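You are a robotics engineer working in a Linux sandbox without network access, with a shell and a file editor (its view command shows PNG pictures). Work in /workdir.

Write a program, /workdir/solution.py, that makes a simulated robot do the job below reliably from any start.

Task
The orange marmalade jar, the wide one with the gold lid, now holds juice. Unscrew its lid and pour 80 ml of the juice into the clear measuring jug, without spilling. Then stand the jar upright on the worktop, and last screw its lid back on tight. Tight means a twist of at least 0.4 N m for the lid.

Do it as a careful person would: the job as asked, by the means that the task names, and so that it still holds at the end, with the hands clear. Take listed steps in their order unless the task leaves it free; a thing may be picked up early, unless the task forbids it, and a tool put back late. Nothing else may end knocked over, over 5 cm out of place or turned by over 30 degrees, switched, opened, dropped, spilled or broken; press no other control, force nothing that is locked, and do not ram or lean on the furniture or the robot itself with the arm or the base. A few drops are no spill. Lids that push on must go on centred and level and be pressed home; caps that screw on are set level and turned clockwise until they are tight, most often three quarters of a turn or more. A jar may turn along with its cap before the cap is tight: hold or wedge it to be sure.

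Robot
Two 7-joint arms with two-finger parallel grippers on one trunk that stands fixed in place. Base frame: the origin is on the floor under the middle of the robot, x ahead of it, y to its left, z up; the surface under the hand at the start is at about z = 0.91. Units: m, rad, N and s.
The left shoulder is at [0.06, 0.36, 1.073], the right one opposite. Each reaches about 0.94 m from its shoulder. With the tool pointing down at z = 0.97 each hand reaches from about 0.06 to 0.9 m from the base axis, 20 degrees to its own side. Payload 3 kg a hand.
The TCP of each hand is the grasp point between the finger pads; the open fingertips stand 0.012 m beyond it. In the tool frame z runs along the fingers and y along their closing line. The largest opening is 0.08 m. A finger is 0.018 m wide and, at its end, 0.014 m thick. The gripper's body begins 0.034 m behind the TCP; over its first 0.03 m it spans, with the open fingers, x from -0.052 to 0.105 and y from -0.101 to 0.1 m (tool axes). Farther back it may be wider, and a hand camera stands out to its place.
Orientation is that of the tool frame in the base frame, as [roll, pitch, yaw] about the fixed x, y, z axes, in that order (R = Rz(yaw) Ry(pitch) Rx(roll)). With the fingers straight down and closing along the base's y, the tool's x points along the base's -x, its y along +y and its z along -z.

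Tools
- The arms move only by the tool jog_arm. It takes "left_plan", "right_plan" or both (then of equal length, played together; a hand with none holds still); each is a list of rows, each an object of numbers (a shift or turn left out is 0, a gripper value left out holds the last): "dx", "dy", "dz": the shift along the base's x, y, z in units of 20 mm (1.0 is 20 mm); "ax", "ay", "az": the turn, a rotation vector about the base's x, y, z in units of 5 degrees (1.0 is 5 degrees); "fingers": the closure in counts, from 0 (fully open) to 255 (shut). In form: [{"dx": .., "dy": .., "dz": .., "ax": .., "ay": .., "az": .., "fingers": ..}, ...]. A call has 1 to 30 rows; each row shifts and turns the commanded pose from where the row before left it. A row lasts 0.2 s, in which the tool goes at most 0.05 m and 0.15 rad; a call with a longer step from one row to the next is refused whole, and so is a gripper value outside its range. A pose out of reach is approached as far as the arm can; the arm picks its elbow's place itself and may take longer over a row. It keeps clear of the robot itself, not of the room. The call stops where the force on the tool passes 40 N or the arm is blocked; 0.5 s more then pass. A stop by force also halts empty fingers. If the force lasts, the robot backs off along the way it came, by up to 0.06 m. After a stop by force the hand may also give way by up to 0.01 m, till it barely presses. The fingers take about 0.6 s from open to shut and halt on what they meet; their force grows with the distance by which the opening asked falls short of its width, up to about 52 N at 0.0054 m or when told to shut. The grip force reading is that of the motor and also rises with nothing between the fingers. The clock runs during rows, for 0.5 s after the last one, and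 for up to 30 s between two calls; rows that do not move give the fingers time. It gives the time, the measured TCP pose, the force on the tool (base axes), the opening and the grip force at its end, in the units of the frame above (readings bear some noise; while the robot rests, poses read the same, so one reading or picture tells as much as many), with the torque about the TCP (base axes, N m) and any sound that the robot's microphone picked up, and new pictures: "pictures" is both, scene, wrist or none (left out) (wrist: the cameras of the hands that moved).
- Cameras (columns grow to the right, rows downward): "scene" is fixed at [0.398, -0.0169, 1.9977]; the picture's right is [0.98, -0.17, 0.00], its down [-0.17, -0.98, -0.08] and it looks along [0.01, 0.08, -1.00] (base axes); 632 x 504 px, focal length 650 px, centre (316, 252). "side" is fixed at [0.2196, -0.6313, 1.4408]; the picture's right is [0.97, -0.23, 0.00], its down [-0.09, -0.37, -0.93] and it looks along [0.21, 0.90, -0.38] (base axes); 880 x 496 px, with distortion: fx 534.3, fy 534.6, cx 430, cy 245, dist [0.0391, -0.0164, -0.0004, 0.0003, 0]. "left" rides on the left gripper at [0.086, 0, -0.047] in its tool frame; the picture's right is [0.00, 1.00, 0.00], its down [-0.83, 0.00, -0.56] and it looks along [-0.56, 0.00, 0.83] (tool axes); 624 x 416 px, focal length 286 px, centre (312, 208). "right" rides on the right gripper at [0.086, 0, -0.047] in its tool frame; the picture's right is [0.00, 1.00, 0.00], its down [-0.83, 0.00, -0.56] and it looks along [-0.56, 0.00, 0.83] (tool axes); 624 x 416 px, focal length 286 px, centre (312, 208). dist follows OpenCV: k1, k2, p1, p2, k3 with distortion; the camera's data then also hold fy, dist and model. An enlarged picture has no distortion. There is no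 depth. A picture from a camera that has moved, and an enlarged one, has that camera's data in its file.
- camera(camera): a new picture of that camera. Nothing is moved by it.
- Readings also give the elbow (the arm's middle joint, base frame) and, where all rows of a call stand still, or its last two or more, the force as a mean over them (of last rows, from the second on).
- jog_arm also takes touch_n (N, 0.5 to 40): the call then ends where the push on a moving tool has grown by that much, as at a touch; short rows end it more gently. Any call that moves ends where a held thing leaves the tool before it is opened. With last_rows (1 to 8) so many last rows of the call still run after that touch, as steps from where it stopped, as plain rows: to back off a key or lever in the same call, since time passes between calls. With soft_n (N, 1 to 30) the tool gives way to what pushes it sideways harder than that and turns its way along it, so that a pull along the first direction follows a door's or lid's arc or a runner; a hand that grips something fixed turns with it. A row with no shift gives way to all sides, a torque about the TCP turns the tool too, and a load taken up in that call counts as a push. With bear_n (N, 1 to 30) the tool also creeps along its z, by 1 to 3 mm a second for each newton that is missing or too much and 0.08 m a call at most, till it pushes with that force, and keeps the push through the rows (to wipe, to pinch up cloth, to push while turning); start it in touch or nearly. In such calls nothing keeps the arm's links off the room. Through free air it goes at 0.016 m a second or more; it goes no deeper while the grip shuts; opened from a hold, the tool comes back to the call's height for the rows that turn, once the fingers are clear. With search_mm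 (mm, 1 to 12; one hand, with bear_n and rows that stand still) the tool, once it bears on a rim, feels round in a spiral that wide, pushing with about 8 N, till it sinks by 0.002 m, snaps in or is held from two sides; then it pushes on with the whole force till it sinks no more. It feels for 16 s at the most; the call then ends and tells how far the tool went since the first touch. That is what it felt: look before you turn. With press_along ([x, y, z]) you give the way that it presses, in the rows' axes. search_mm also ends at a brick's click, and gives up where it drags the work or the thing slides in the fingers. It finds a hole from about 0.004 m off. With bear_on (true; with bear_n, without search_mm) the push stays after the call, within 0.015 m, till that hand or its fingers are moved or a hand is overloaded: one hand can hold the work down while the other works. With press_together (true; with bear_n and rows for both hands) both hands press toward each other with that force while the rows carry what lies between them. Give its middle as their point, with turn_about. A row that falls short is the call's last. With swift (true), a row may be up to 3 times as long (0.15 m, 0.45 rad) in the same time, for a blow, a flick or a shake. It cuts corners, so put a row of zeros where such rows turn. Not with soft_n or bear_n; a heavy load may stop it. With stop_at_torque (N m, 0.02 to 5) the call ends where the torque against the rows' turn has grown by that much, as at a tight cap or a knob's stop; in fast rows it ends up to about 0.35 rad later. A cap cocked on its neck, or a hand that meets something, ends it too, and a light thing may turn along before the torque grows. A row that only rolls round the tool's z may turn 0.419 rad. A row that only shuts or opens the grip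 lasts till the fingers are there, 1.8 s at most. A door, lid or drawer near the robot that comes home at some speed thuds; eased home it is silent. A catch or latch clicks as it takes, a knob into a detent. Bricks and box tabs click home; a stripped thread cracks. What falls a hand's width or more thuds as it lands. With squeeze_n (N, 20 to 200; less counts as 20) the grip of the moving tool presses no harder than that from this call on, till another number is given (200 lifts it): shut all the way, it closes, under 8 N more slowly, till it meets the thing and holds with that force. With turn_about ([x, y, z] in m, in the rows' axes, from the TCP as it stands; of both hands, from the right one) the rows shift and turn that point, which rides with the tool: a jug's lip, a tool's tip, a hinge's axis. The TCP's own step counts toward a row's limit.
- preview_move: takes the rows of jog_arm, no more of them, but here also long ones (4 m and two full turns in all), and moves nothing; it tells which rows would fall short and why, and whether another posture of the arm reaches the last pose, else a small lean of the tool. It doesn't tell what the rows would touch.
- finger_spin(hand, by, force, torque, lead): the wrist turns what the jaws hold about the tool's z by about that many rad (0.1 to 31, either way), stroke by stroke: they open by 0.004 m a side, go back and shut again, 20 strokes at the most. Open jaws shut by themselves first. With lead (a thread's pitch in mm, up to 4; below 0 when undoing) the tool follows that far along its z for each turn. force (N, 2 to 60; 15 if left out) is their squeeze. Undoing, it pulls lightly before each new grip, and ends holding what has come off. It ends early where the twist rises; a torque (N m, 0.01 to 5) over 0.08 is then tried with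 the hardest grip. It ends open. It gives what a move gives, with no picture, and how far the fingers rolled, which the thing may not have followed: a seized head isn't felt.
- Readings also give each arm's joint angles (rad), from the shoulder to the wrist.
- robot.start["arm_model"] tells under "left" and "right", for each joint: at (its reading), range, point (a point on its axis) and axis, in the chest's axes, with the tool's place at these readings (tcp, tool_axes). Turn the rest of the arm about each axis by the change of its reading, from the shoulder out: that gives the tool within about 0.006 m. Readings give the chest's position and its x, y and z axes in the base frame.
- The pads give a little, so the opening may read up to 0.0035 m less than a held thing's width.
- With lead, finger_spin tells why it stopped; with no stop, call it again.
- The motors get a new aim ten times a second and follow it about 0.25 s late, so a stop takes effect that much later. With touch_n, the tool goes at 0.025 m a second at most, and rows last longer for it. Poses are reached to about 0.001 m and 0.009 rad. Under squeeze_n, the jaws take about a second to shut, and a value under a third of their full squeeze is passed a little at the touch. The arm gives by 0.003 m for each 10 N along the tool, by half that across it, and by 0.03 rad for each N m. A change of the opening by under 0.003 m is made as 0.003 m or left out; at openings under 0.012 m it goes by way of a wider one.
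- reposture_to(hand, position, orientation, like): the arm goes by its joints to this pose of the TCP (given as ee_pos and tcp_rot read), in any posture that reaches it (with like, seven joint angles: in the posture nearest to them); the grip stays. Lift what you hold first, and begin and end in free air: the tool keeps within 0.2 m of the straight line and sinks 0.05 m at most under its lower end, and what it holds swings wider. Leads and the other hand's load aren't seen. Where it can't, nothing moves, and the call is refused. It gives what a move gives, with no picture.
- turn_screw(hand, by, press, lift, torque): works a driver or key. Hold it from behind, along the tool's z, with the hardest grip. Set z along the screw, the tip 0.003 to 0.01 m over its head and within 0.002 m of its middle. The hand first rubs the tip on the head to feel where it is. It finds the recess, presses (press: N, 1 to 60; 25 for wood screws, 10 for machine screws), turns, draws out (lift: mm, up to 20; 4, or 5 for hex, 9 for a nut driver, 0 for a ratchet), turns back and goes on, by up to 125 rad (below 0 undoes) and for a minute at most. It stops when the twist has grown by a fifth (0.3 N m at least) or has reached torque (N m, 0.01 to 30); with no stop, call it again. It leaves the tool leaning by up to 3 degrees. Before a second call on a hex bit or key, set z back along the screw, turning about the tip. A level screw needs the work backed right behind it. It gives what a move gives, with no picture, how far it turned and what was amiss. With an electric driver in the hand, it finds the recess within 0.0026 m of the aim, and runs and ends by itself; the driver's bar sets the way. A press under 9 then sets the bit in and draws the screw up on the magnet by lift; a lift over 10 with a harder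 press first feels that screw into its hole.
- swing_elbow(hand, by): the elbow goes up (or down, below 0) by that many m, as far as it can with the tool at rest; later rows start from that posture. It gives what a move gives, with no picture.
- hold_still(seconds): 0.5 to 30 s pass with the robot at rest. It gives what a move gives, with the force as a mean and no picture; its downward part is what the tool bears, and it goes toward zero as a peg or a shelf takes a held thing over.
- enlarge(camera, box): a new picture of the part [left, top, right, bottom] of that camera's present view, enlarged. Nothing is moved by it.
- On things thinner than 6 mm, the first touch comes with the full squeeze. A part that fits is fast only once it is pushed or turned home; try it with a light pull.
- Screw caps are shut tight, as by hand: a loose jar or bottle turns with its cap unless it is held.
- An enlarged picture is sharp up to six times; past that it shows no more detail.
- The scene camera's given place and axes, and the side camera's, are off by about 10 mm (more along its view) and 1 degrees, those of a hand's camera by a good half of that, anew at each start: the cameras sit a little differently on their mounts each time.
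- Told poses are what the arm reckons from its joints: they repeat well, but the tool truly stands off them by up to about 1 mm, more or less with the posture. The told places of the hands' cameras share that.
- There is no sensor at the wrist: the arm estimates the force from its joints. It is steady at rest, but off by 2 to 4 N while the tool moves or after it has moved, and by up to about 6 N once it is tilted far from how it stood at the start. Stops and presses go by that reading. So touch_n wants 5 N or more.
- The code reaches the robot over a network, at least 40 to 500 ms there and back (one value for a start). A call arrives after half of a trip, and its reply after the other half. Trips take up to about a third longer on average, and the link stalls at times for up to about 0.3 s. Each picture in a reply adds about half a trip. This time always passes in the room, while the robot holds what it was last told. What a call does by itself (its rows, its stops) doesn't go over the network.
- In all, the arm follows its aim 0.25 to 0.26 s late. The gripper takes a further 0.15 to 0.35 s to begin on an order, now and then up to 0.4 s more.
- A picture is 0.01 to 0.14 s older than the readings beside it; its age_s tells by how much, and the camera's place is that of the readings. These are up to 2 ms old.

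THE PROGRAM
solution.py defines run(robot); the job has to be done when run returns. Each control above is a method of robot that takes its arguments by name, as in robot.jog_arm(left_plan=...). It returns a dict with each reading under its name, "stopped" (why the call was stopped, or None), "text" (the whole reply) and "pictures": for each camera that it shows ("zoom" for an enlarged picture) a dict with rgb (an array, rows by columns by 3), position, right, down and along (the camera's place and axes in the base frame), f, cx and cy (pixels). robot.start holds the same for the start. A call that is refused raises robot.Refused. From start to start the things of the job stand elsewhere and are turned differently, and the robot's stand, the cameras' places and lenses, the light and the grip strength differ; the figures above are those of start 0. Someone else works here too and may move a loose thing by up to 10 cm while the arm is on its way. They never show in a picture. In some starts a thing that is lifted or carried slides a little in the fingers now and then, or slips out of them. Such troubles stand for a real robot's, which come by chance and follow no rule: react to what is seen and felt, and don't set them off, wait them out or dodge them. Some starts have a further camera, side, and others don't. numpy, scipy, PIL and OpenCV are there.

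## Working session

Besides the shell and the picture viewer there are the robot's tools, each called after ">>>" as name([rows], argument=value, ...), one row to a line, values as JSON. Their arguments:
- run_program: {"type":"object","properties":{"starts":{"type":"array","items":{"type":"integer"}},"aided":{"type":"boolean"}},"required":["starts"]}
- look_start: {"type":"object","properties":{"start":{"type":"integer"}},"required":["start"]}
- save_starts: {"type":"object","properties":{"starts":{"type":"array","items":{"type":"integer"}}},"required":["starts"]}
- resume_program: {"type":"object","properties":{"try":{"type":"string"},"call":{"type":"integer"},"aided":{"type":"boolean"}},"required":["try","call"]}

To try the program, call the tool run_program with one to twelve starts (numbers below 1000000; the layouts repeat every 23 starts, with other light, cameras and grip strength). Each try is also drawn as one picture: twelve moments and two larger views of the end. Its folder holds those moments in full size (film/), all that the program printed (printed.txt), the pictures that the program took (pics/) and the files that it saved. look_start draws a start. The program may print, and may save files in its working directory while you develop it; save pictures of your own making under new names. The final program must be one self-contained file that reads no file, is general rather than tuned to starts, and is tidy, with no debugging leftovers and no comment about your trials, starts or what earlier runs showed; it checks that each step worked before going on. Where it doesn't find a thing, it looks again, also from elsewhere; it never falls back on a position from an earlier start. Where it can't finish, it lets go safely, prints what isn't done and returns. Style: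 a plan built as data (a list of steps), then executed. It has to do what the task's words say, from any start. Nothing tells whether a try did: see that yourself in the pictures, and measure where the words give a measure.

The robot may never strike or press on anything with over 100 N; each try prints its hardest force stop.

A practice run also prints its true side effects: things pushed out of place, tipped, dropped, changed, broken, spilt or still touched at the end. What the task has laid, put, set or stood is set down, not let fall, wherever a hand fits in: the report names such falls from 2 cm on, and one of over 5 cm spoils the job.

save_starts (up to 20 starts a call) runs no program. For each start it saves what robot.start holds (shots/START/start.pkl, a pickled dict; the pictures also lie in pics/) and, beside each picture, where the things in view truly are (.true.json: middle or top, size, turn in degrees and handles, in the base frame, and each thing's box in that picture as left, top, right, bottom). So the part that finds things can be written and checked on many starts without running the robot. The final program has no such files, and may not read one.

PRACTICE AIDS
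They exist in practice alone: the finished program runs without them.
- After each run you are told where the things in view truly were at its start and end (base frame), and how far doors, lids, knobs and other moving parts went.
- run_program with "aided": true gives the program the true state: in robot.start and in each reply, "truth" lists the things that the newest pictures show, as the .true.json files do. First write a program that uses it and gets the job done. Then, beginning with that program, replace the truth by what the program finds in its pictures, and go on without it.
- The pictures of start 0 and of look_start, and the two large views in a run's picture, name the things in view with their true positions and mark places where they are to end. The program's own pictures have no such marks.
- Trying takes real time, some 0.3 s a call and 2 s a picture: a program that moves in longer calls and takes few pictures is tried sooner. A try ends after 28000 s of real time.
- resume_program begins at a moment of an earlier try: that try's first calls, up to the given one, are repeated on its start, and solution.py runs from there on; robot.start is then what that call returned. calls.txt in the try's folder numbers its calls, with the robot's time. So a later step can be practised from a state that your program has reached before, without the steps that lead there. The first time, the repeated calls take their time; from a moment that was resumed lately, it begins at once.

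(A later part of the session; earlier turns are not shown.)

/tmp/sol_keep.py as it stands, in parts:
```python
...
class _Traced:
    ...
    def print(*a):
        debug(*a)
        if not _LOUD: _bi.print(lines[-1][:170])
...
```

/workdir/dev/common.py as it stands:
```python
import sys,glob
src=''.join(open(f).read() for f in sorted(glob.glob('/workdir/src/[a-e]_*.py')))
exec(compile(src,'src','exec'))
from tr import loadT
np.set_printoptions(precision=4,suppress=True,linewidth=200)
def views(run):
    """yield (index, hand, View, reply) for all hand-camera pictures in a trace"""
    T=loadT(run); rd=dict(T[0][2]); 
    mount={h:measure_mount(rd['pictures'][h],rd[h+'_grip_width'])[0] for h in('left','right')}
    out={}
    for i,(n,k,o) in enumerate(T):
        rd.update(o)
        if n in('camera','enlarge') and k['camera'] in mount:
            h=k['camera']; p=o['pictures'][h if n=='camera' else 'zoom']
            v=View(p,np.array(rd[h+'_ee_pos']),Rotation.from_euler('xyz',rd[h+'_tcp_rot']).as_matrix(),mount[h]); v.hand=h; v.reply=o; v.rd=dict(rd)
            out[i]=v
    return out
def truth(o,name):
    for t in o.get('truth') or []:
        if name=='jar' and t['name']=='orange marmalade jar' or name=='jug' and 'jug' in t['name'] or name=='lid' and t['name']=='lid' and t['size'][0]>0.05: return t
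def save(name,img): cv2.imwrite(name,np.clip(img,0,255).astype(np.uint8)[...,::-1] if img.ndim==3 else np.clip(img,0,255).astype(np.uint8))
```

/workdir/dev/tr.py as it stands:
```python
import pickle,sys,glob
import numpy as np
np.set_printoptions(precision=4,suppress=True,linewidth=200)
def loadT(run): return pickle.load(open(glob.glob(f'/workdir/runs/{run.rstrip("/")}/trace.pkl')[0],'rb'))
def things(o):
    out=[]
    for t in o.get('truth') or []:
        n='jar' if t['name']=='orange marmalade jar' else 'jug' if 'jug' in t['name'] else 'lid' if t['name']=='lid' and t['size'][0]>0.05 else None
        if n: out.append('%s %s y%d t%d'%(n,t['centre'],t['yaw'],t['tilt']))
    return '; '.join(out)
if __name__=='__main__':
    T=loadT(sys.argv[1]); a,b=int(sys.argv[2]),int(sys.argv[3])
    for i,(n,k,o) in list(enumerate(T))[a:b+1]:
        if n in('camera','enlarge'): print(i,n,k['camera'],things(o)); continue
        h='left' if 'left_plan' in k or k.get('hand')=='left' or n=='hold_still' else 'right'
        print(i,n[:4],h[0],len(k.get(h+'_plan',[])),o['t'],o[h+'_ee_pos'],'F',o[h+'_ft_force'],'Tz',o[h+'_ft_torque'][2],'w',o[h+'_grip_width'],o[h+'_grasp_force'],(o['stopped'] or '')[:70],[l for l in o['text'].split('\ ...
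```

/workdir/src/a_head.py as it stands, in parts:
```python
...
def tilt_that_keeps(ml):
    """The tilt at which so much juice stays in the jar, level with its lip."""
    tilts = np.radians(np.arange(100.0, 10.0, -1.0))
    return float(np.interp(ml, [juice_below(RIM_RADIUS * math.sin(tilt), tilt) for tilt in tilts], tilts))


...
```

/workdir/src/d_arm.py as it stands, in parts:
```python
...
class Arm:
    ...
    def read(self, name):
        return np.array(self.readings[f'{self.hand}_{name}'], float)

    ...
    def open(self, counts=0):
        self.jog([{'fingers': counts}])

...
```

```bash
cd /workdir/dev; cat > t55.py <<'E'
from common import *
import re,sys
rows=[]
for f in sorted(glob.glob('/workdir/runs/0[34][0-9]_*/log.txt')):
    run=f.split('/')[-2]
    if int(run[:3])<33 or run[:3]=='040': continue
    ev=[]; pitch=None; aim=None
    for l in open(f):
        m=re.match(r'\[\d+\] seat \[(.*)\]',l)
        if m: pitch=float(m.group(1).split()[3])/1000
        m=re.match(r'\[\d+\] aimed (\S+) (\S+)',l)
        if m: aim=(float(m.group(1)),float(m.group(2)))
        m=re.match(r'\[\d+\] POURED (\S+) full (\S+)',l)
        if m: ev.append((float(m.group(1)),float(m.group(2)),pitch,aim)); aim=None
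    for a,b,c in zip(ev,ev[1:],ev[2:]):
        if b[3] is None or c[3] is None: continue
        full=b[1]; K=lambda p: math.degrees(tilt_that_keeps(full-p))
        need=K(c[0])-K(b[0])
        rows.append((run,full,b[0],c[0],c[3][1]-c[3][0],math.degrees(b[2]-a[2]),math.degrees(c[2]-b[2]),c[3][1]-b[3][1]-need, (c[0]-b[0])/max(need,1e-3), b[3][1]-K(b[0])))
for r in rows: print('%s full %.0f %.1f->%.1f reach-aim %.2f dpitch %.2f %.2f  resid %.2f  resid_dip %.2f ml/deg %.1f extra %.2f'%(*r[:8],r[7]-r[5],*r[8:]))
A=np.array([r[1:] for r in rows]); ok=(abs(A[:,4])<0.86)&(abs(A[:,5])<0.86)&(A[:,1]<65)
print(ok.sum(),'reach-aim',A[ok,3].mean(),A[ok,3].std(),'resid',A[ok,6].mean(),A[ok,6].std(),'resid dip',(A[ok,6]-A[ok,4]).mean(),(A[ok,6]-A[ok,4]).std())
print(np.polyfit(A[ok,4],A[ok,6],1), np.polyfit(A[ok,0],A[ok,6]-A[ok,4],1))
E
python3 t55.py
```

```text
033_start40 full 152 47.7->83.9 reach-aim 0.32 dpitch -0.05 -0.04  resid -0.66  resid_dip -0.61 ml/deg 5.8 extra 3.50
033_start41 full 154 50.5->82.4 reach-aim 0.29 dpitch -0.03 -0.01  resid -0.40  resid_dip -0.37 ml/deg 5.8 extra 3.13
033_start43 full 156 44.3->81.5 reach-aim -0.03 dpitch -0.85 -0.51  resid -0.56  resid_dip 0.29 ml/deg 5.9 extra 4.24
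033_start44 full 155 50.7->77.6 reach-aim -0.48 dpitch -0.25 -0.04  resid -0.32  resid_dip -0.07 ml/deg 5.9 extra 3.35
033_start45 full 168 47.3->79.9 reach-aim 0.32 dpitch -0.07 -0.01  resid 0.08  resid_dip 0.15 ml/deg 6.1 extra 4.09
033_start46 full 148 49.5->80.0 reach-aim -0.22 dpitch -0.10 0.05  resid -0.50  resid_dip -0.40 ml/deg 5.7 extra 3.61
033_start47 full 149 50.6->80.9 reach-aim 0.37 dpitch 0.03 0.12  resid -0.07  resid_dip -0.10 ml/deg 5.7 extra 3.53
033_start48 full 159 51.3->76.1 reach-aim 0.01 dpitch -0.10 -0.08  resid 0.43  resid_dip 0.53 ml/deg 5.9 extra 2.73
033_start48 full 159 76.1->81.2 reach-aim 0.20 dpitch -0.08 0.10  resid -0.19  resid_dip -0.11 ml/deg 5.7 extra 3.16
033_start49 full 150 53.5->78.6 reach-aim -0.02 dpitch -0.25 -0.03  resid -0.04  resid_dip 0.21 ml/deg 5.7 extra 2.79
038_start1002 full 160 55.1->81.1 reach-aim 0.14 dpitch -0.19 0.06  resid -0.31  resid_dip -0.13 ml/deg 5.9 extra 2.46
038_start1009 full 173 52.9->79.7 reach-aim 0.27 dpitch -0.02 -0.12  resid 0.07  resid_dip 0.09 ml/deg 6.1 extra 3.14
038_start1016 full 173 49.6->77.3 reach-aim 0.00 dpitch -0.23 -2.40  resid 0.22  resid_dip 0.45 ml/deg 6.2 extra 3.51
038_start1034 full 146 49.7->81.3 reach-aim -0.14 dpitch -0.24 -0.01  resid -0.66  resid_dip -0.42 ml/deg 5.7 extra 3.66
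038_start1037 full 175 50.9->77.9 reach-aim -0.06 dpitch -0.01 -0.05  resid 0.04  resid_dip 0.06 ml/deg 6.2 extra 2.87
038_start1043 full 137 48.8->81.9 reach-aim -0.02 dpitch -0.11 -0.15  resid -0.68  resid_dip -0.57 ml/deg 5.5 extra 3.52
038_start1044 full 146 55.7->78.0 reach-aim -0.03 dpitch -0.21 0.02  resid 0.08  resid_dip 0.29 ml/deg 5.6 extra 2.67
038_start1051 full 141 50.3->78.2 reach-aim -0.06 dpitch -0.51 0.02  resid -0.01  resid_dip 0.50 ml/deg 5.6 extra 3.48
038_start1056 full 139 50.6->76.1 reach-aim 0.07 dpitch -0.11 0.03  resid 0.53  resid_dip 0.64 ml/deg 5.6 extra 3.17
038_start1056 full 139 76.1->78.5 reach-aim -0.15 dpitch 0.03 -0.03  resid -0.02  resid_dip -0.05 ml/deg 5.2 extra 3.70
038_start1062 full 158 39.4->43.9 reach-aim -0.15 dpitch -1.96 -3.47  resid 1.33  resid_dip 3.29 ml/deg 6.3 extra 5.12
038_start1062 full 158 43.9->64.6 reach-aim 0.13 dpitch -3.47 -0.05  resid -2.86  resid_dip 0.61 ml/deg 6.1 extra 6.45
038_start1062 full 158 64.6->82.3 reach-aim 0.24 dpitch -0.05 -0.02  resid -0.44  resid_dip -0.40 ml/deg 5.8 extra 3.60
038_start1072 full 152 49.1->81.1 reach-aim 0.04 dpitch -0.18 -0.03  resid -0.43  resid_dip -0.25 ml/deg 5.8 extra 3.23
038_start42 full 180 44.1->54.3 reach-aim 0.00 dpitch 0.07 -3.39  resid 3.88  resid_dip 3.81 ml/deg 6.5 extra 4.13
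038_start42 full 180 54.3->65.3 reach-aim 0.36 dpitch -3.39 -2.05  resid -2.62  resid_dip 0.78 ml/deg 6.3 extra 8.01
038_start42 full 180 65.3->65.5 reach-aim -0.38 dpitch -2.05 0.07  resid -0.13  resid_dip 1.91 ml/deg 6.2 extra 5.39
038_start42 full 180 65.5->76.4 reach-aim -3.42 dpitch 0.07 -0.01  resid -3.07  resid_dip -3.14 ml/deg 6.2 extra 5.26
038_start42 full 180 76.4->76.5 reach-aim 0.26 dpitch -0.01 0.05  resid 0.74  resid_dip 0.76 ml/deg 6.1 extra 2.19
038_start42 full 180 76.5->76.0 reach-aim -0.03 dpitch 0.05 -1.31  resid 0.55  resid_dip 0.50 ml/deg -490.0 extra 2.94
038_start42 full 180 76.0->77.2 reach-aim -1.82 dpitch -1.31 -0.18  resid -2.07  resid_dip -0.76 ml/deg 6.1 extra 3.49
039_start42 full 178 47.7->77.7 reach-aim 0.03 dpitch -0.15 -0.03  resid 0.17  resid_dip 0.32 ml/deg 6.3 extra 3.45
039_start50 full 146 51.4->82.5 reach-aim 0.30 dpitch -0.15 -0.04  resid -0.44  resid_dip -0.29 ml/deg 5.6 extra 3.27
039_start51 full 172 51.2->80.1 reach-aim 0.04 dpitch -0.10 0.10  resid -0.22  resid_dip -0.13 ml/deg 6.1 extra 3.18
039_start52 full 134 49.3->78.8 reach-aim -0.05 dpitch -0.25 -0.05  resid -0.12  resid_dip 0.14 ml/deg 5.4 extra 3.80
039_start53 full 160 47.9->82.5 reach-aim -0.06 dpitch -0.14 -0.09  resid -0.76  resid_dip -0.62 ml/deg 5.9 extra 3.91
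039_start54 full 155 49.3->83.2 reach-aim 0.29 dpitch -0.18 -0.11  resid -0.55  resid_dip -0.37 ml/deg 5.8 extra 3.14
039_start55 full 162 52.7->77.1 reach-aim -0.02 dpitch 0.02 -0.05  resid 0.22  resid_dip 0.20 ml/deg 6.0 extra 2.91
039_start56 full 167 56.1->78.3 reach-aim -0.24 dpitch -0.12 0.05  resid -0.21  resid_dip -0.09 ml/deg 6.0 extra 2.53
039_start57 full 126 49.4->81.1 reach-aim 0.20 dpitch 0.07 -0.11  resid -0.33  resid_dip -0.41 ml/deg 5.2 extra 3.28
039_start58 full 144 43.4->65.7 reach-aim 0.29 dpitch -0.88 0.45  resid -0.70  resid_dip 0.18 ml/deg 5.8 extra 4.25
039_start58 full 144 65.7->75.2 reach-aim -0.26 dpitch 0.45 -0.02  resid 0.34  resid_dip -0.11 ml/deg 5.5 extra 3.55
039_start58 full 144 75.2->80.1 reach-aim 0.06 dpitch -0.02 -0.01  resid -0.24  resid_dip -0.22 ml/deg 5.4 extra 3.89
039_start59 full 166 52.7->80.0 reach-aim -0.20 dpitch -0.22 -0.07  resid -0.46  resid_dip -0.24 ml/deg 6.0 extra 3.09
039_start6 full 145 49.5->80.2 reach-aim -0.02 dpitch -0.35 -0.02  resid -0.33  resid_dip 0.02 ml/deg 5.7 extra 3.32
041_start60 full 144 50.2->81.2 reach-aim 0.23 dpitch -0.20 0.04  resid -0.27  resid_dip -0.07 ml/deg 5.6 extra 3.57
041_start61 full 155 39.5->40.6 reach-aim -0.41 dpitch -2.17 -3.41  resid 1.73  resid_dip 3.90 ml/deg 6.2 extra 5.04
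041_start61 full 155 40.6->64.6 reach-aim 0.02 dpitch -3.41 0.01  resid -3.47  resid_dip -0.06 ml/deg 6.1 extra 6.77
041_start61 full 155 64.6->72.8 reach-aim -0.18 dpitch 0.01 -3.44  resid 0.83  resid_dip 0.82 ml/deg 5.8 extra 3.30
041_start61 full 155 72.8->71.8 reach-aim 0.05 dpitch -3.44 -1.62  resid 0.22  resid_dip 3.66 ml/deg -990.0 extra 4.13
041_start61 full 155 71.8->73.5 reach-aim -0.25 dpitch -1.62 -0.36  resid -0.66  resid_dip 0.96 ml/deg 5.7 extra 4.35
041_start61 full 155 73.5->73.4 reach-aim -0.04 dpitch -0.36 -0.02  resid 0.87  resid_dip 1.23 ml/deg -170.0 extra 3.70
041_start61 full 155 73.4->75.1 reach-aim -0.01 dpitch -0.02 0.15  resid 0.60  resid_dip 0.62 ml/deg 5.7 extra 4.57
041_start61 full 155 75.1->78.1 reach-aim 0.01 dpitch 0.15 -0.10  resid -0.57  resid_dip -0.72 ml/deg 5.6 extra 5.17
041_start62 full 178 52.8->75.0 reach-aim -0.38 dpitch -0.02 -0.03  resid 0.21  resid_dip 0.24 ml/deg 6.2 extra 3.07
041_start62 full 178 75.0->82.0 reach-aim -0.21 dpitch -0.03 -0.06  resid -0.79  resid_dip -0.76 ml/deg 6.0 extra 3.28
041_start63 full 126 52.0->79.3 reach-aim 0.03 dpitch -0.17 0.08  resid -0.14  resid_dip 0.03 ml/deg 5.2 extra 3.23
041_start64 full 145 52.7->79.9 reach-aim 0.25 dpitch -0.05 -0.03  resid -0.00  resid_dip 0.04 ml/deg 5.6 extra 3.03
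041_start65 full 175 54.6->80.9 reach-aim 0.07 dpitch -0.11 0.01  resid -0.34  resid_dip -0.22 ml/deg 6.1 extra 2.71
041_start66 full 142 52.7->81.9 reach-aim 0.22 dpitch -0.14 0.00  resid -0.42  resid_dip -0.28 ml/deg 5.5 extra 2.97
041_start67 full 152 54.4->76.3 reach-aim -0.03 dpitch -0.14 0.00  resid 0.36  resid_dip 0.50 ml/deg 5.8 extra 2.50
041_start67 full 152 76.3->82.1 reach-aim 0.15 dpitch 0.00 -0.02  resid -0.36  resid_dip -0.37 ml/deg 5.5 extra 2.86
041_start68 full 135 47.6->77.5 reach-aim -0.28 dpitch -0.14 0.02  resid -0.09  resid_dip 0.06 ml/deg 5.5 extra 3.73
041_start69 full 150 51.6->81.1 reach-aim 0.05 dpitch -0.14 0.03  resid -0.43  resid_dip -0.29 ml/deg 5.7 extra 3.31
041_start70 full 170 54.1->77.1 reach-aim -0.31 dpitch -0.21 -0.02  resid -0.07  resid_dip 0.14 ml/deg 6.1 extra 2.67
041_start71 full 128 51.2->81.5 reach-aim 0.19 dpitch -0.08 -0.00  resid -0.43  resid_dip -0.35 ml/deg 5.2 extra 3.35
042_start72 full 157 52.5->81.5 reach-aim 0.56 dpitch -0.23 -0.02  resid 0.20  resid_dip 0.44 ml/deg 5.8 extra 3.08
042_start73 full 162 49.7->81.9 reach-aim 0.39 dpitch -0.18 -0.03  resid -0.03  resid_dip 0.15 ml/deg 6.0 extra 3.52
042_start75 full 145 49.8->85.0 reach-aim 0.04 dpitch -0.79 0.02  resid -0.99  resid_dip -0.20 ml/deg 5.6 extra 3.28
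042_start76 full 161 49.4->85.4 reach-aim 0.45 dpitch -0.06 -0.01  resid -0.61  resid_dip -0.54 ml/deg 5.9 extra 3.41
042_start77 full 171 46.1->79.5 reach-aim -0.08 dpitch -0.14 0.02  resid -0.08  resid_dip 0.06 ml/deg 6.2 extra 3.49
042_start78 full 166 29.8->49.6 reach-aim 0.06 dpitch -3.96 -2.08  resid -1.50  resid_dip 2.46 ml/deg 6.4 extra 6.63
042_start78 full 166 49.6->71.6 reach-aim 0.15 dpitch -2.08 0.03  resid -2.35  resid_dip -0.27 ml/deg 6.1 extra 5.13
042_start78 full 166 71.6->70.7 reach-aim 0.00 dpitch 0.03 -2.44  resid 1.49  resid_dip 1.47 ml/deg -840.0 extra 2.78
042_start78 full 166 70.7->77.8 reach-aim 0.21 dpitch -2.44 -0.11  resid -1.45  resid_dip 0.98 ml/deg 5.9 extra 4.27
042_start79 full 176 48.7->77.2 reach-aim -0.22 dpitch -0.12 -0.02  resid 0.16  resid_dip 0.28 ml/deg 6.2 extra 3.15
042_start79 full 176 77.2->81.7 reach-aim -0.23 dpitch -0.02 -0.03  resid -0.47  resid_dip -0.45 ml/deg 6.0 extra 3.31
042_start80 full 130 50.0->80.2 reach-aim 0.18 dpitch -0.07 -0.02  resid 0.04  resid_dip 0.11 ml/deg 5.3 extra 3.82
042_start81 full 152 51.9->77.6 reach-aim -0.16 dpitch -0.07 -0.05  resid 0.19  resid_dip 0.26 ml/deg 5.8 extra 2.90
042_start82 full 129 48.2->78.7 reach-aim -0.30 dpitch -0.20 -0.00  resid -0.15  resid_dip 0.05 ml/deg 5.3 extra 3.64
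042_start83 full 127 47.6->82.6 reach-aim 0.40 dpitch -0.16 -0.07  resid -0.25  resid_dip -0.09 ml/deg 5.2 extra 3.80
51 reach-aim 0.0505882352941165 0.22759968093903973 resid -0.1965880647222555 0.3236337046654031 resid dip -0.0337953639063861 0.31196660149596817
[ 0.6379 -0.0927] [ 0.0029 -0.4758]
```

```bash
cd /workdir/dev; python3 - <<'E'
from tr import *
T=loadT('042_start83')
for i in range(136,150):
    n,k,o=T[i]
    if n=='camera': print(i,n,k); continue
    print(i,n,{a:(len(b) if isinstance(b,list) else b) for a,b in k.items()},o['t'],'R',o['right_ee_pos'],o['right_ft_force'],o['right_grip_width'],'L',o['left_ee_pos'],o['left_ft_force'],o['left_ft_torque'],o['left_grip_width'],(o['stopped'] or '')[:60])
print(T[141][2]['text'][:900])
import cv2
ims=[]
for i in (139,145,146,147,184):
    if T[i][0]=='camera':
        for c,p in T[i][2]['pictures'].items(): ims.append(p['rgb'])
cv2.imwrite('/tmp/m.png',np.hstack(ims)[:,:,::-1]); print(len(ims))
E
for f in ../runs/04[12]_*/log.txt ../runs/039_*/log.txt; do echo -n "$(basename $(dirname $f)) "; grep -h "lid off by" $f | cut -d' ' -f5- | tr '\n' ' '; echo; done
```

```text
136 jog_arm {'right_plan': 14} 274.5 R [0.4552, -0.2906, 1.1002] [1.0, -1.6, -0.2] 0.0602 L [0.4148, -0.1483, 0.9663] [1.6, -1.3, -0.1] [-0.18, 0.0, -0.12] 0.0701 
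137 jog_arm {'right_plan': 20} 279.1 R [0.4244, -0.1499, 1.1003] [-0.9, -1.5, 0.8] 0.0602 L [0.4148, -0.1483, 0.9663] [1.8, -0.9, 0.0] [-0.19, 0.0, -0.11] 0.0701 
138 jog_arm {'right_plan': 6, 'touch_n': 8} 282.4 R [0.4246, -0.1503, 1.0368] [-1.0, -1.1, 2.2] 0.0602 L [0.4148, -0.1483, 0.9663] [1.8, -0.7, 0.0] [-0.19, 0.02, -0.09] 0.0701 
139 camera {'camera': 'left'}
140 jog_arm {'right_plan': 2} 283.7 R [0.4209, -0.149, 1.0399] [0.4, -0.9, 0.3] 0.0602 L [0.4148, -0.1483, 0.9663] [1.7, -1.0, -0.1] [-0.2, -0.01, -0.1] 0.0701 
141 jog_arm {'right_plan': 18, 'touch_n': 6} 286.6 R [0.4218, -0.1493, 1.0231] [0.3, -3.5, -0.6] 0.0602 L [0.4146, -0.1482, 0.9664] [1.5, -1.1, -0.2] [-0.02, 0.09, -0.15] 0.0701 stopped in row 11 (left hand): the force on the tool passed 
142 jog_arm {'right_plan': 1} 287.8 R [0.422, -0.1493, 1.0245] [0.2, -1.2, 1.2] 0.08 L [0.4146, -0.1482, 0.9663] [1.0, -0.5, 0.0] [-0.01, 0.06, -0.17] 0.0701 
143 jog_arm {'right_plan': 4} 289.3 R [0.4217, -0.1492, 1.0558] [-0.6, -0.3, 0.2] 0.08 L [0.4146, -0.1482, 0.9663] [1.0, -0.6, 0.0] [0.0, 0.07, -0.17] 0.0701 
144 jog_arm {'right_plan': 2} 290.3 R [0.4244, -0.1506, 1.0594] [-1.0, -2.1, 0.7] 0.08 L [0.4147, -0.1483, 0.9663] [1.0, -0.5, -0.1] [0.0, 0.06, -0.18] 0.0701 
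145 camera {'camera': 'right'}
146 jog_arm {'right_plan': 2} 291.7 R [0.4225, -0.1496, 1.0446] [0.2, -1.5, 0.4] 0.08 L [0.4147, -0.1483, 0.9663] [1.4, -0.6, -0.1] [-0.01, 0.06, -0.17] 0.0701 
147 jog_arm {'right_plan': 2, 'touch_n': 10} 293.2 R [0.4224, -0.1489, 1.022] [1.3, -0.3, 1.4] 0.08 L [0.4147, -0.1483, 0.9663] [1.1, -1.0, -0.1] [-0.01, 0.06, -0.17] 0.0701 
148 jog_arm {'right_plan': 1} 295.0 R [0.4224, -0.1489, 1.0221] [1.4, -0.3, 1.4] 0.0602 L [0.4147, -0.1483, 0.9663] [1.1, -0.8, 0.0] [0.0, 0.07, -0.18] 0.0701 
149 jog_arm {'right_plan': 4, 'bear_n': 5, 'stop_at_torque': 0.5599999999999999} 296.4 R [0.4226, -0.1493, 1.0221] [-1.9, -1.8, 2.9] 0.0602 L [0.4149, -0.1481, 0.9663] [2.1, -0.4, -0.1] [-0.06, 0.01, -0.19] 0.0701 
t: 286.6
left_ee_pos: [0.4146, -0.1482, 0.9664]
left_tcp_rot: [-0.08, -1.571, 3.009]
left_ft_force: [1.5, -1.1, -0.2]
left_ft_torque: [-0.02, 0.09, -0.15]
left_grip_width: 0.0701
left_grasp_force: 47.9
left_joint angles: [0.644, 0.438, 0.586, 2.264, -2.199, 1.466, -0.546]
left_elbow: [0.19, 0.2059, 1.3301]
right_ee_pos: [0.4218, -0.1493, 1.0231]
right_tcp_rot: [-3.14, 0.004, 0.578]
right_ft_force: [0.3, -3.5, -0.6]
right_ft_torque: [0.32, -0.06, -0.01]
right_grip_width: 0.0602
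right_grasp_force: 47.7
right_joint angles: [0.855, -0.344, -0.323, 2.552, -0.133, 0.925, -3.089]
right_elbow: [0.058, -0.402, 1.3971]
right joints allow a turn about the tool's z of: [5.411, -1.222]
chest position: [0.0002, -0.0002, 1.073]
chest axes: [[1.0, 0.0, -0.0001], [0.0, 1.0, 0.0], [0.0001, 0.0, 1.0]]
stops so far: 1, the hardest at 40 N
stopped in row 11 (left hand): the force on the tool passed its limit
3
041_start60 [ 1.7406 -1.2034 -1.4015] 0.7778 
041_start61 [ 0.7047 -1.943  -1.8863] 0.7361 
041_start62 [ 1.0817 -0.7103 -0.7121] 0.75 
041_start63 [ 1.5162 -0.7084 -0.9171] 0.7222 
041_start64 [ 3.4642 -0.3761 -1.6146] 0.7361 
041_start65 [ 1.8296 -0.4655 -1.9853] 0.8333 
041_start66 [ 1.453  -0.5302 -1.4425] 0.7639 
041_start67 [-0.3086 -1.892  -0.147 ] 0.7639 
041_start68 [ 1.6982 -2.4326 -2.0647] 0.6667 
041_start69 [ 1.4494 -1.012  -1.2073] 0.6389 
041_start70 [ 1.6469 -0.9934 -2.3693] 0.7222 
041_start71 [ 2.6163 -0.5971 -0.748 ] 0.7222 
042_start72 [ 2.7038 -0.4255 -0.4929] 0.8194 
042_start73 [ 0.5862 -1.2779 -1.5455] 0.6944 
042_start74 
042_start75 [ 1.2646  0.8005 -0.9616] 0.8194 
042_start76 [ 1.409  -1.5228 -1.394 ] 0.7917 
042_start77 [ 3.4384 -0.6016 -1.1241] 0.6806 
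042_start78 [ 1.6007  0.1176 -0.6058] 0.8194 
042_start79 [ 1.8216 -1.6379  0.0162] 0.6528 
042_start80 [ 3.3774 -1.2365 -1.6674] 0.7361 
042_start81 [ 1.0012 -1.4128 -1.8186] 0.7639 
042_start82 [ 3.3764  0.8839 -1.4347] 0.7917 
042_start83 [ 3.1944 -1.1751 -2.8594] 0.6667 
039_start42 [ 3.1672  0.1938 -2.0859] 0.7083 
039_start50 [ 0.3683 -0.6716 -0.6542] 0.7778 
039_start51 [ 0.7974 -1.1088 -1.552 ] 0.6667 
039_start52 [ 0.2602 -1.0812 -1.7394] 0.7361 
039_start53 [ 1.7542 -0.0851 -1.5588] 0.75 
039_start54 [ 3.0196 -2.2794 -1.5114] 0.8472 
039_start55 [ 2.7357 -0.5123 -1.9195] 0.8472 
039_start56 [ 1.3794 -0.7746 -1.0299] 0.8194 
039_start57 [ 3.2255  1.4707 -1.8804] 0.8333 
039_start58 [0.916  0.0812 0.1702] 0.7083 
039_start59 [ 1.3919 -0.0805 -1.065 ] 0.7639 
039_start6 [ 2.3174 -0.3517  0.1166] 0.7222 
```

View /tmp/m.png

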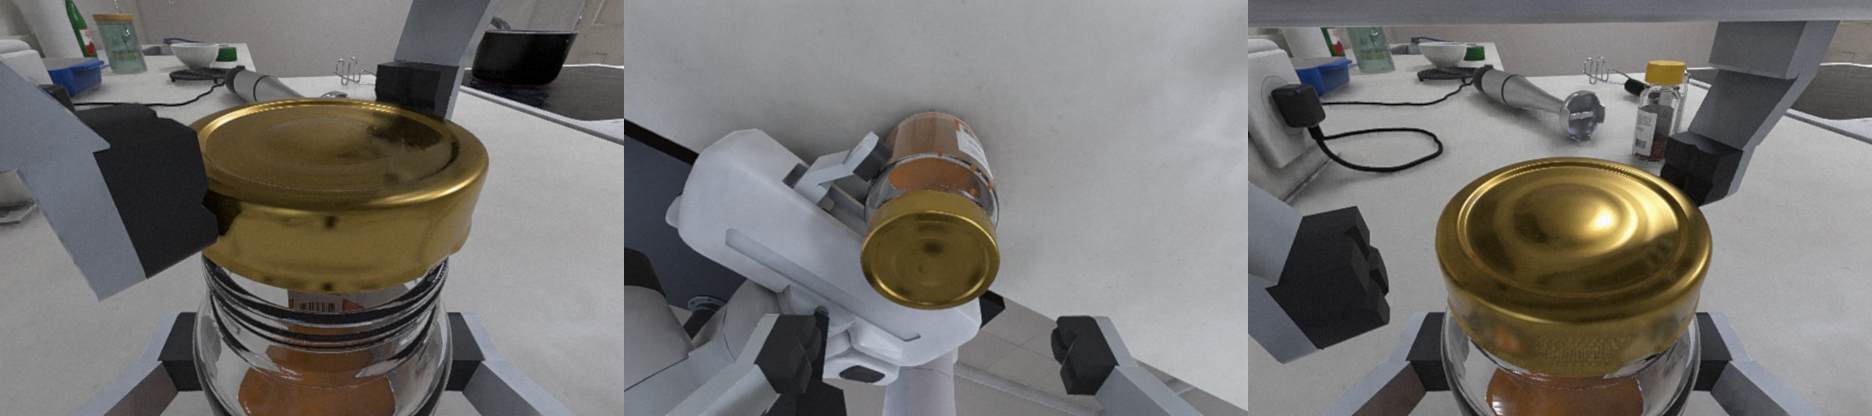

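```bash
cd /workdir/dev; cat > t56.py <<'E'
from tr import *
import re
from scipy.spatial.transform import Rotation
out=[]
for f in sorted(glob.glob('/workdir/runs/0[34][0-9]_*/log.txt')):
    run=f.split('/')[-2]
    if run[:3] not in ('039','041','042','038','043'): continue
    L=open(f).read(); m=re.search(r'\[(\d+)\] lid off by \[(.*?)\]',L)
    if not m: continue
    try: T=loadT(run)
    except Exception: continue
    i=int(m.group(1)); off=np.array(m.group(2).split(),float)
    R=Rotation.from_euler('xyz',T[i][2].get('left_tcp_rot') or T[i-1][2]['left_tcp_rot']).as_matrix(); F=np.array([R[:,2],-R[:,1],[0,0,1]])
    j=i+1
    while 'touch_n' not in T[j][1]: j+=1
    p0=np.array(T[j-1][2]['right_ee_pos']); k=j
    while 'touch_n' in T[k+1][1]: k+=1
    p1=np.array(T[k][2]['right_ee_pos'])
    g=k
    while 'bear_n' not in T[g][1]: g+=1
    p2=np.array(T[g-1][2]['right_ee_pos'])
    row=np.r_[F@off,1000*F@(p1-p0),1000*(F@(p2-p0))[:2],1000*(p1[2]-.91),1000*(T[g+3][2]['right_ee_pos'][2]-.91),F@T[k][2]['right_ft_force']]
    out.append(row); print(run,np.round(row,1),k-j+1)
A=np.array(out); print(np.round(A.mean(0),2)); print(np.round(A.std(0),2)); print(np.corrcoef(A[:,0],A[:,6])[0,1],np.polyfit(A[:,0],A[:,6],1))
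E
python3 t56.py
```

```text
038_start1002 [  1.9  -0.   -0.5  -0.1   0.2 -16.3   0.5   0.3 111.9 110.9   0.3  -0.2   1.3] 1
038_start1009 [  0.2  -1.2  -0.9  -0.2   0.2 -16.2  -0.2   0.2 112.2 110.8   0.2  -0.2   0.1] 1
038_start1016 [  2.   -2.   -0.3   0.4  -0.5 -16.3   0.3  -0.8 111.7 111.5  -1.4  -1.5   0.4] 1
038_start1034 [  1.8   0.3  -1.9   0.3  -0.3 -16.4   1.1   0.1 113.  111.   -1.3  -1.4   1.5] 2
038_start1037 [  2.    0.6  -1.4  -0.4   0.3 -16.6   0.    0.4 112.7 111.2  -0.9  -0.9   2.2] 1
038_start1043 [  1.8  -0.7  -0.8   0.3  -0.1 -16.9  -0.2  -0.5 111.6 111.7   1.2  -0.5   4.5] 1
038_start1044 [  1.1   0.9  -1.3  -0.2   0.2 -16.5  -0.3   0.1 112.1 112.   -0.5   1.6  -0.4] 1
038_start1051 [  2.8  -0.2  -1.7   0.7   0.4  -9.1   1.5  -0.1 119.5 111.6   3.5  -2.    0.5] 2
038_start1056 [  2.   -0.9  -2.1   0.1   0.6  -9.6   2.6   0.  120.2 112.1   0.1  -0.2   0.6] 2
038_start1062 [  1.9  -0.6  -2.9  -0.8   0.4 -17.4  -0.5   0.6 112.7 111.8   0.3  -0.1   0.2] 1
038_start1072 [  1.6   0.3   0.5   0.4  -0.  -17.1   0.5   0.2 110.7 111.4   0.4   0.5   0.2] 1
038_start42 [  2.2   0.4  -0.9   0.2  -0.1 -16.9   0.   -0.2 112.1 111.2  -0.7  -0.6   1.6] 1
039_start42 [  3.1   0.5  -2.1   0.7  -0.3 -17.5   0.4  -0.2 111.8 112.1   0.1   0.1   1.9] 1
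039_start50 [  0.4  -0.6  -0.7  -0.5  -0.3 -16.6  -0.1   0.3 111.8 110.9  -1.7   0.4   1.1] 1
039_start51 [  1.   -1.   -1.6  -0.3  -0.  -16.1  -0.5  -0.2 112.7 111.8  -0.5  -1.3   0.6] 1
039_start52 [  0.2  -1.1  -1.7  -0.1   0.5 -16.2  -2.   -1.4 113.  111.6   1.    0.5   0.1] 1
039_start53 [  1.8   0.1  -1.6   0.2  -0.2 -16.9   1.1   0.2 112.  111.1   0.4  -0.6   1.5] 1
039_start54 [  3.   -2.3  -1.5   0.3   0.3 -17.2  -0.1  -0.1 112.2 111.1  -1.3   1.7  -1.6] 1
039_start55 [  2.8  -0.4  -1.9   0.6   0.4 -16.4  -0.1  -0.3 112.4 112.1  -0.7  -0.9  -1.2] 1
039_start56 [  1.5  -0.5  -1.   -0.7  -0.3 -16.6  -0.9  -0.5 111.6 111.4  -0.9  -1.    1.6] 1
039_start57 [  3.1   1.8  -1.9   0.3   0.2 -16.5   1.2   0.5 112.4 111.4   0.   -0.2   1.7] 1
039_start58 [  0.9   0.1   0.2  -0.1   0.  -16.2   0.2   0.4 111.3 112.2  -0.3   0.1  -0.1] 1
039_start59 [  1.4   0.   -1.1   0.1   0.2  -9.6   0.7  -0.5 119.3 112.   -0.5  -1.7   3.4] 2
039_start6 [  2.3  -0.4   0.1   0.3  -0.5 -16.7   0.1  -0.5 111.  111.5   0.4  -1.4   0.4] 1
041_start60 [  1.7  -1.2  -1.4  -0.3  -0.7 -16.9   0.1  -1.3 111.9 110.8   0.1  -0.5   1.1] 1
041_start61 [  0.6  -2.   -1.9   1.1  -0.6 -16.4   0.9  -1.  112.5 111.2   0.1  -0.    1.2] 1
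041_start62 [  1.1  -0.7  -0.7   0.1   0.4 -17.   -0.1   0.  112.  111.4  -0.6   0.7  -1. ] 1
041_start63 [  1.5  -0.8  -0.9  -0.2   0.  -16.8   0.2   0.3 111.7 111.4  -0.5  -0.4   0.1] 1
041_start64 [  3.5   0.   -1.6   0.5  -0.2 -16.5   1.   -0.3 112.  111.5  -0.2  -0.3  -0.8] 1
041_start65 [  1.9  -0.3  -2.    0.2   0.2 -16.2   0.6   0.3 112.8 111.1   2.3   2.7   1.1] 1
041_start66 [  1.4  -0.5  -1.4   0.1  -0.2 -16.5  -0.1  -0.7 112.3 111.5   0.2   1.1   0. ] 1
041_start67 [ -0.1  -1.9  -0.1  -0.    0.1 -16.7  -0.1  -0.8 111.5 111.   -0.6  -2.2   3. ] 1
041_start68 [  2.4  -1.7  -2.1   0.9   0.1 -16.8   1.3   0.6 112.3 111.9   1.    0.8  -0.8] 1
041_start69 [  1.6  -0.7  -1.2   0.1   0.  -16.4  -0.2   0.3 112.3 111.9  -1.3  -0.3   2.3] 1
041_start70 [  1.5  -1.1  -2.4   0.1  -0.1 -17.1   0.2  -0.3 113.  111.5  -0.8  -0.9  -0.5] 1
041_start71 [  2.6  -0.7  -0.7   0.5  -0.3 -17.2   1.4  -0.3 111.4 111.8   2.3   0.1  -2.3] 1
042_start72 [  2.7  -0.4  -0.5   0.2   0.3 -16.3   0.2   0.4 111.7 111.    1.    0.2   0.8] 1
042_start73 [  0.7  -1.2  -1.5   0.6   0.3 -16.9   1.    0.5 112.3 111.8   0.3   0.1   1. ] 1
042_start75 [  1.3   0.7  -1.   -0.2  -0.6 -16.5  -0.7  -0.7 112.  111.9  -0.1   0.3  -0.2] 1
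042_start76 [  1.5  -1.4  -1.4  -0.2   0.4 -16.2  -0.    0.3 112.1 111.3   2.    1.2   2.3] 1
042_start77 [  3.5  -0.2  -1.1   0.1   0.2 -17.5   0.   -0.4 111.1 111.3  -1.1  -0.7   0.7] 1
042_start78 [  1.6   0.2  -0.6   0.2   0.2 -17.3   0.6   0.6 111.4 112.4  -0.4   0.5   1.3] 1
042_start79 [  2.3  -0.9   0.   -0.3  -0.2 -16.6   0.3   0.3 111.1 111.4   0.2   0.1   2.4] 1
042_start80 [  3.4  -1.   -1.7   1.2  -0.2 -17.5   1.   -0.2 112.  111.6   1.6   1.3   1.1] 1
042_start81 [  1.   -1.4  -1.8  -0.9   0.3 -15.9  -1.3  -0.2 112.7 111.4   0.1  -0.2   0.9] 1
042_start82 [  3.2   1.3  -1.4   0.7   1.2  -8.8   2.1   1.1 119.4 111.1   0.5   1.2   3.2] 2
042_start83 [  3.4  -0.5  -2.9   0.9  -0.1 -16.8   1.4   0.4 113.1 111.8   1.   -3.4  -0.6] 1
[  1.85  -0.5   -1.26   0.15   0.04 -16.06   0.32  -0.07 112.69 111.5    0.1   -0.18   0.82]
[0.92 0.86 0.75 0.45 0.36 2.11 0.82 0.51 2.18 0.4  1.05 1.09 1.33]
0.49528608792269435 [ 0.4395 -0.4918]
```

```bash
cd /workdir/dev; python3 - <<'E'
from tr import *
import re,cv2
ims=[]
for run in ('042_start82','038_start1051','038_start1056','039_start59'):
    T=loadT(run); L=open(f'/workdir/runs/{run}/log.txt').read(); i=int(re.search(r'\[(\d+)\] lid off by',L).group(1))
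    print(run,i)
    row=[T[i][2]['pictures']['left']['rgb']]
    for j in range(i+1,i+12):
        n,k,o=T[j]
        if n=='camera': row.append(o['pictures']['right']['rgb']); continue
        print(' ',j,{a:(len(b) if isinstance(b,list) else b) for a,b in k.items()},'R',o['right_ee_pos'],o['right_ft_force'],o['right_grip_width'],'L',o['left_ft_force'],(o['stopped'] or '')[:20],[l for l in o['text'].split('\n') if 'heard' in l])
    ims.append(np.vstack(row[:2]))
cv2.imwrite('/tmp/m.png',cv2.resize(np.hstack(ims)[:,:,::-1],None,fx=.75,fy=.75,interpolation=cv2.INTER_AREA))
E
python3 - <<'E'
import subprocess,numpy as np,re
o=subprocess.run('cd /workdir/dev; python3 t56.py',shell=True,capture_output=True,text=True).stdout
A=np.array([re.search(r'\[(.*)\]',l).group(1).split() for l in o.split('\n') if '_start' in l],float)
for y in (A[:,6],A[:,3]):
  for cols in ([0],[2],[0,2]):
    X=np.c_[A[:,cols],np.ones(len(A))]; c=np.linalg.lstsq(X,y,rcond=None)[0]; print(cols,c.round(2),(y-X@c).std().round(2),y.std().round(2))
E
```

```text
042_start82 144
  145 {'right_plan': 2} R [0.298, -0.1206, 1.0382] [-0.3, -1.1, 1.7] 0.0597 L [0.8, 1.1, 1.8]  []
  146 {'right_plan': 18, 'touch_n': 6} R [0.2984, -0.1198, 1.0294] [0.1, 1.1, 2.7] 0.0597 L [0.9, 0.7, 1.7] stopped in row 7 (ri []
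  147 {'right_plan': 15, 'touch_n': 6} R [0.2988, -0.1195, 1.0294] [0.6, 1.1, 3.2] 0.0597 L [0.9, 0.5, 2.0] stopped in row 4 (ri []
  148 {'right_plan': 1} R [0.2987, -0.1195, 1.0293] [0.7, 1.2, 2.0] 0.08 L [0.9, 0.6, 2.0]  []
  149 {'right_plan': 3} R [0.2988, -0.1195, 1.0566] [1.1, 0.9, 2.0] 0.08 L [0.9, 0.4, 2.0]  []
  150 {'right_plan': 2} R [0.3007, -0.1198, 1.0589] [-0.1, -0.6, 2.8] 0.08 L [1.1, 1.5, 2.8]  []
  152 {'right_plan': 2} R [0.2997, -0.1191, 1.0445] [0.8, 0.3, 2.1] 0.08 L [1.1, 0.3, 2.2]  []
  153 {'right_plan': 2, 'touch_n': 10} R [0.3002, -0.1198, 1.0219] [0.4, 1.4, 2.8] 0.08 L [1.1, 0.4, 2.2]  []
  154 {'right_plan': 1} R [0.3002, -0.1198, 1.0218] [0.8, 1.3, 3.0] 0.0593 L [1.0, 0.2, 1.9]  []
  155 {'right_plan': 4, 'bear_n': 5, 'stop_at_torque': 0.5599999999999999} R [0.3003, -0.1198, 1.0216] [-1.6, -1.3, 3.4] 0.0593 L [1.1, -0.2, 1.9]  []
038_start1051 124
  125 {'right_plan': 2} R [0.3828, -0.0347, 1.0386] [2.0, -2.3, -2.1] 0.0598 L [-1.6, 1.1, -0.6]  []
  126 {'right_plan': 18, 'touch_n': 6} R [0.3833, -0.0344, 1.0295] [3.4, -2.2, 0.1] 0.0598 L [-1.7, 0.7, -1.6] stopped in row 7 (ri []
  127 {'right_plan': 15, 'touch_n': 6} R [0.3835, -0.0344, 1.0295] [3.2, -2.4, 0.5] 0.0598 L [-1.6, 0.9, -1.5] stopped in row 4 (ri []
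  128 {'right_plan': 1} R [0.3835, -0.0344, 1.0294] [3.0, -2.5, -0.4] 0.0797 L [-1.5, 0.7, -1.5]  []
  129 {'right_plan': 3} R [0.383, -0.0346, 1.0561] [3.3, -0.7, -3.2] 0.0797 L [-1.9, 0.3, -1.5]  []
  130 {'right_plan': 2} R [0.3868, -0.0348, 1.0587] [2.2, -1.5, -1.3] 0.0797 L [-1.8, 0.1, -1.6]  []
  132 {'right_plan': 2} R [0.3847, -0.0351, 1.0452] [0.5, -1.2, -1.7] 0.0797 L [-1.4, 0.3, -1.6]  []
  133 {'right_plan': 2, 'touch_n': 10} R [0.3844, -0.0351, 1.0221] [0.3, -2.1, -1.4] 0.0797 L [-1.6, 0.5, -1.5]  []
  134 {'right_plan': 1} R [0.3843, -0.035, 1.0223] [1.3, -2.7, -0.7] 0.0595 L [-1.9, 0.4, -1.7]  []
  135 {'right_plan': 4, 'bear_n': 5, 'stop_at_torque': 0.5599999999999999} R [0.3844, -0.0351, 1.0221] [0.1, -4.5, 7.2] 0.0595 L [-1.9, 0.8, -1.6]  []
038_start1056 168
  169 {'right_plan': 2} R [0.3004, 0.0006, 1.0398] [1.1, -0.3, 0.5] 0.0598 L [-2.1, -2.3, -0.2]  []
  170 {'right_plan': 18, 'touch_n': 6} R [0.3004, 0.0009, 1.0302] [-1.1, -0.3, 0.5] 0.0598 L [-1.8, -2.0, -0.1] stopped in row 8 (ri []
  171 {'right_plan': 14, 'touch_n': 6} R [0.3005, 0.0012, 1.0302] [0.1, -0.2, 0.6] 0.0598 L [-1.8, -2.1, -0.1] stopped in row 4 (ri []
  172 {'right_plan': 1} R [0.3005, 0.0012, 1.0302] [0.1, -0.1, -0.2] 0.0799 L [-2.1, -1.8, -0.1]  []
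  173 {'right_plan': 3} R [0.3002, 0.0009, 1.0565] [0.3, -0.1, -1.0] 0.0799 L [-2.0, -1.9, -0.1]  []
  174 {'right_plan': 2} R [0.3013, -0.0004, 1.0589] [-0.8, -0.2, -0.5] 0.0799 L [-2.1, -2.2, -0.1]  []
  176 {'right_plan': 2} R [0.3026, -0.0001, 1.0443] [0.3, -0.7, -0.3] 0.0799 L [-1.8, -2.1, -0.1]  []
  177 {'right_plan': 2, 'touch_n': 10} R [0.3027, -0.0, 1.0225] [0.5, -0.5, -0.5] 0.0799 L [-2.3, -1.8, -0.1]  []
  178 {'right_plan': 1} R [0.3029, 0.0003, 1.0228] [0.4, -0.3, 0.8] 0.0598 L [-1.9, -0.1, 1.2]  []
  179 {'right_plan': 4, 'bear_n': 5, 'stop_at_torque': 0.5599999999999999} R [0.3031, 0.0001, 1.0226] [-0.7, -2.1, 6.8] 0.0598 L [-1.8, -0.6, 0.6]  []
039_start59 133
  134 {'right_plan': 2} R [0.3309, -0.1482, 1.0389] [1.2, 1.3, 0.7] 0.0601 L [0.1, 0.2, -3.5]  []
  135 {'right_plan': 18, 'touch_n': 6} R [0.3311, -0.1481, 1.0293] [-1.0, -0.8, 3.4] 0.0601 L [0.2, 0.3, -3.5] stopped in row 5 (ri []
  136 {'right_plan': 14, 'touch_n': 6} R [0.3311, -0.148, 1.0293] [-0.7, -1.7, 3.4] 0.0601 L [-0.2, 0.4, -3.1] stopped in row 5 (ri []
  137 {'right_plan': 1} R [0.331, -0.148, 1.0293] [-0.6, -1.8, 2.2] 0.0799 L [-0.3, 0.3, -3.1]  []
  138 {'right_plan': 3} R [0.3305, -0.1486, 1.0557] [-0.6, -1.5, 0.3] 0.0799 L [-0.1, 0.3, -3.1]  []
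  139 {'right_plan': 2} R [0.3324, -0.149, 1.0596] [-0.9, -2.7, -0.1] 0.0799 L [-0.1, -0.2, -3.1]  []
  141 {'right_plan': 2} R [0.3315, -0.1489, 1.0442] [-0.8, -0.7, 0.4] 0.0799 L [-0.3, 0.1, -3.0]  []
  142 {'right_plan': 2, 'touch_n': 10} R [0.3315, -0.1486, 1.0223] [0.9, 0.7, 1.9] 0.0799 L [-0.2, 0.4, -2.9]  []
  143 {'right_plan': 1} R [0.3316, -0.1487, 1.0226] [1.0, 0.4, 2.3] 0.0599 L [-0.2, 0.4, -2.7]  []
  144 {'right_plan': 4, 'bear_n': 5, 'stop_at_torque': 0.5599999999999999} R [0.3318, -0.1489, 1.0225] [0.4, -1.6, 4.9] 0.0599 L [-0.1, 1.5, -2.0]  []
[0] [ 0.43 -0.48] 0.72 0.82
[2] [-0.2   0.07] 0.81 0.82
[0, 2] [ 0.42 -0.06 -0.54] 0.72 0.82
[0] [ 0.24 -0.3 ] 0.4 0.46
[2] [-0.11  0.01] 0.45 0.46
[0, 2] [ 0.24 -0.03 -0.33] 0.4 0.46
```

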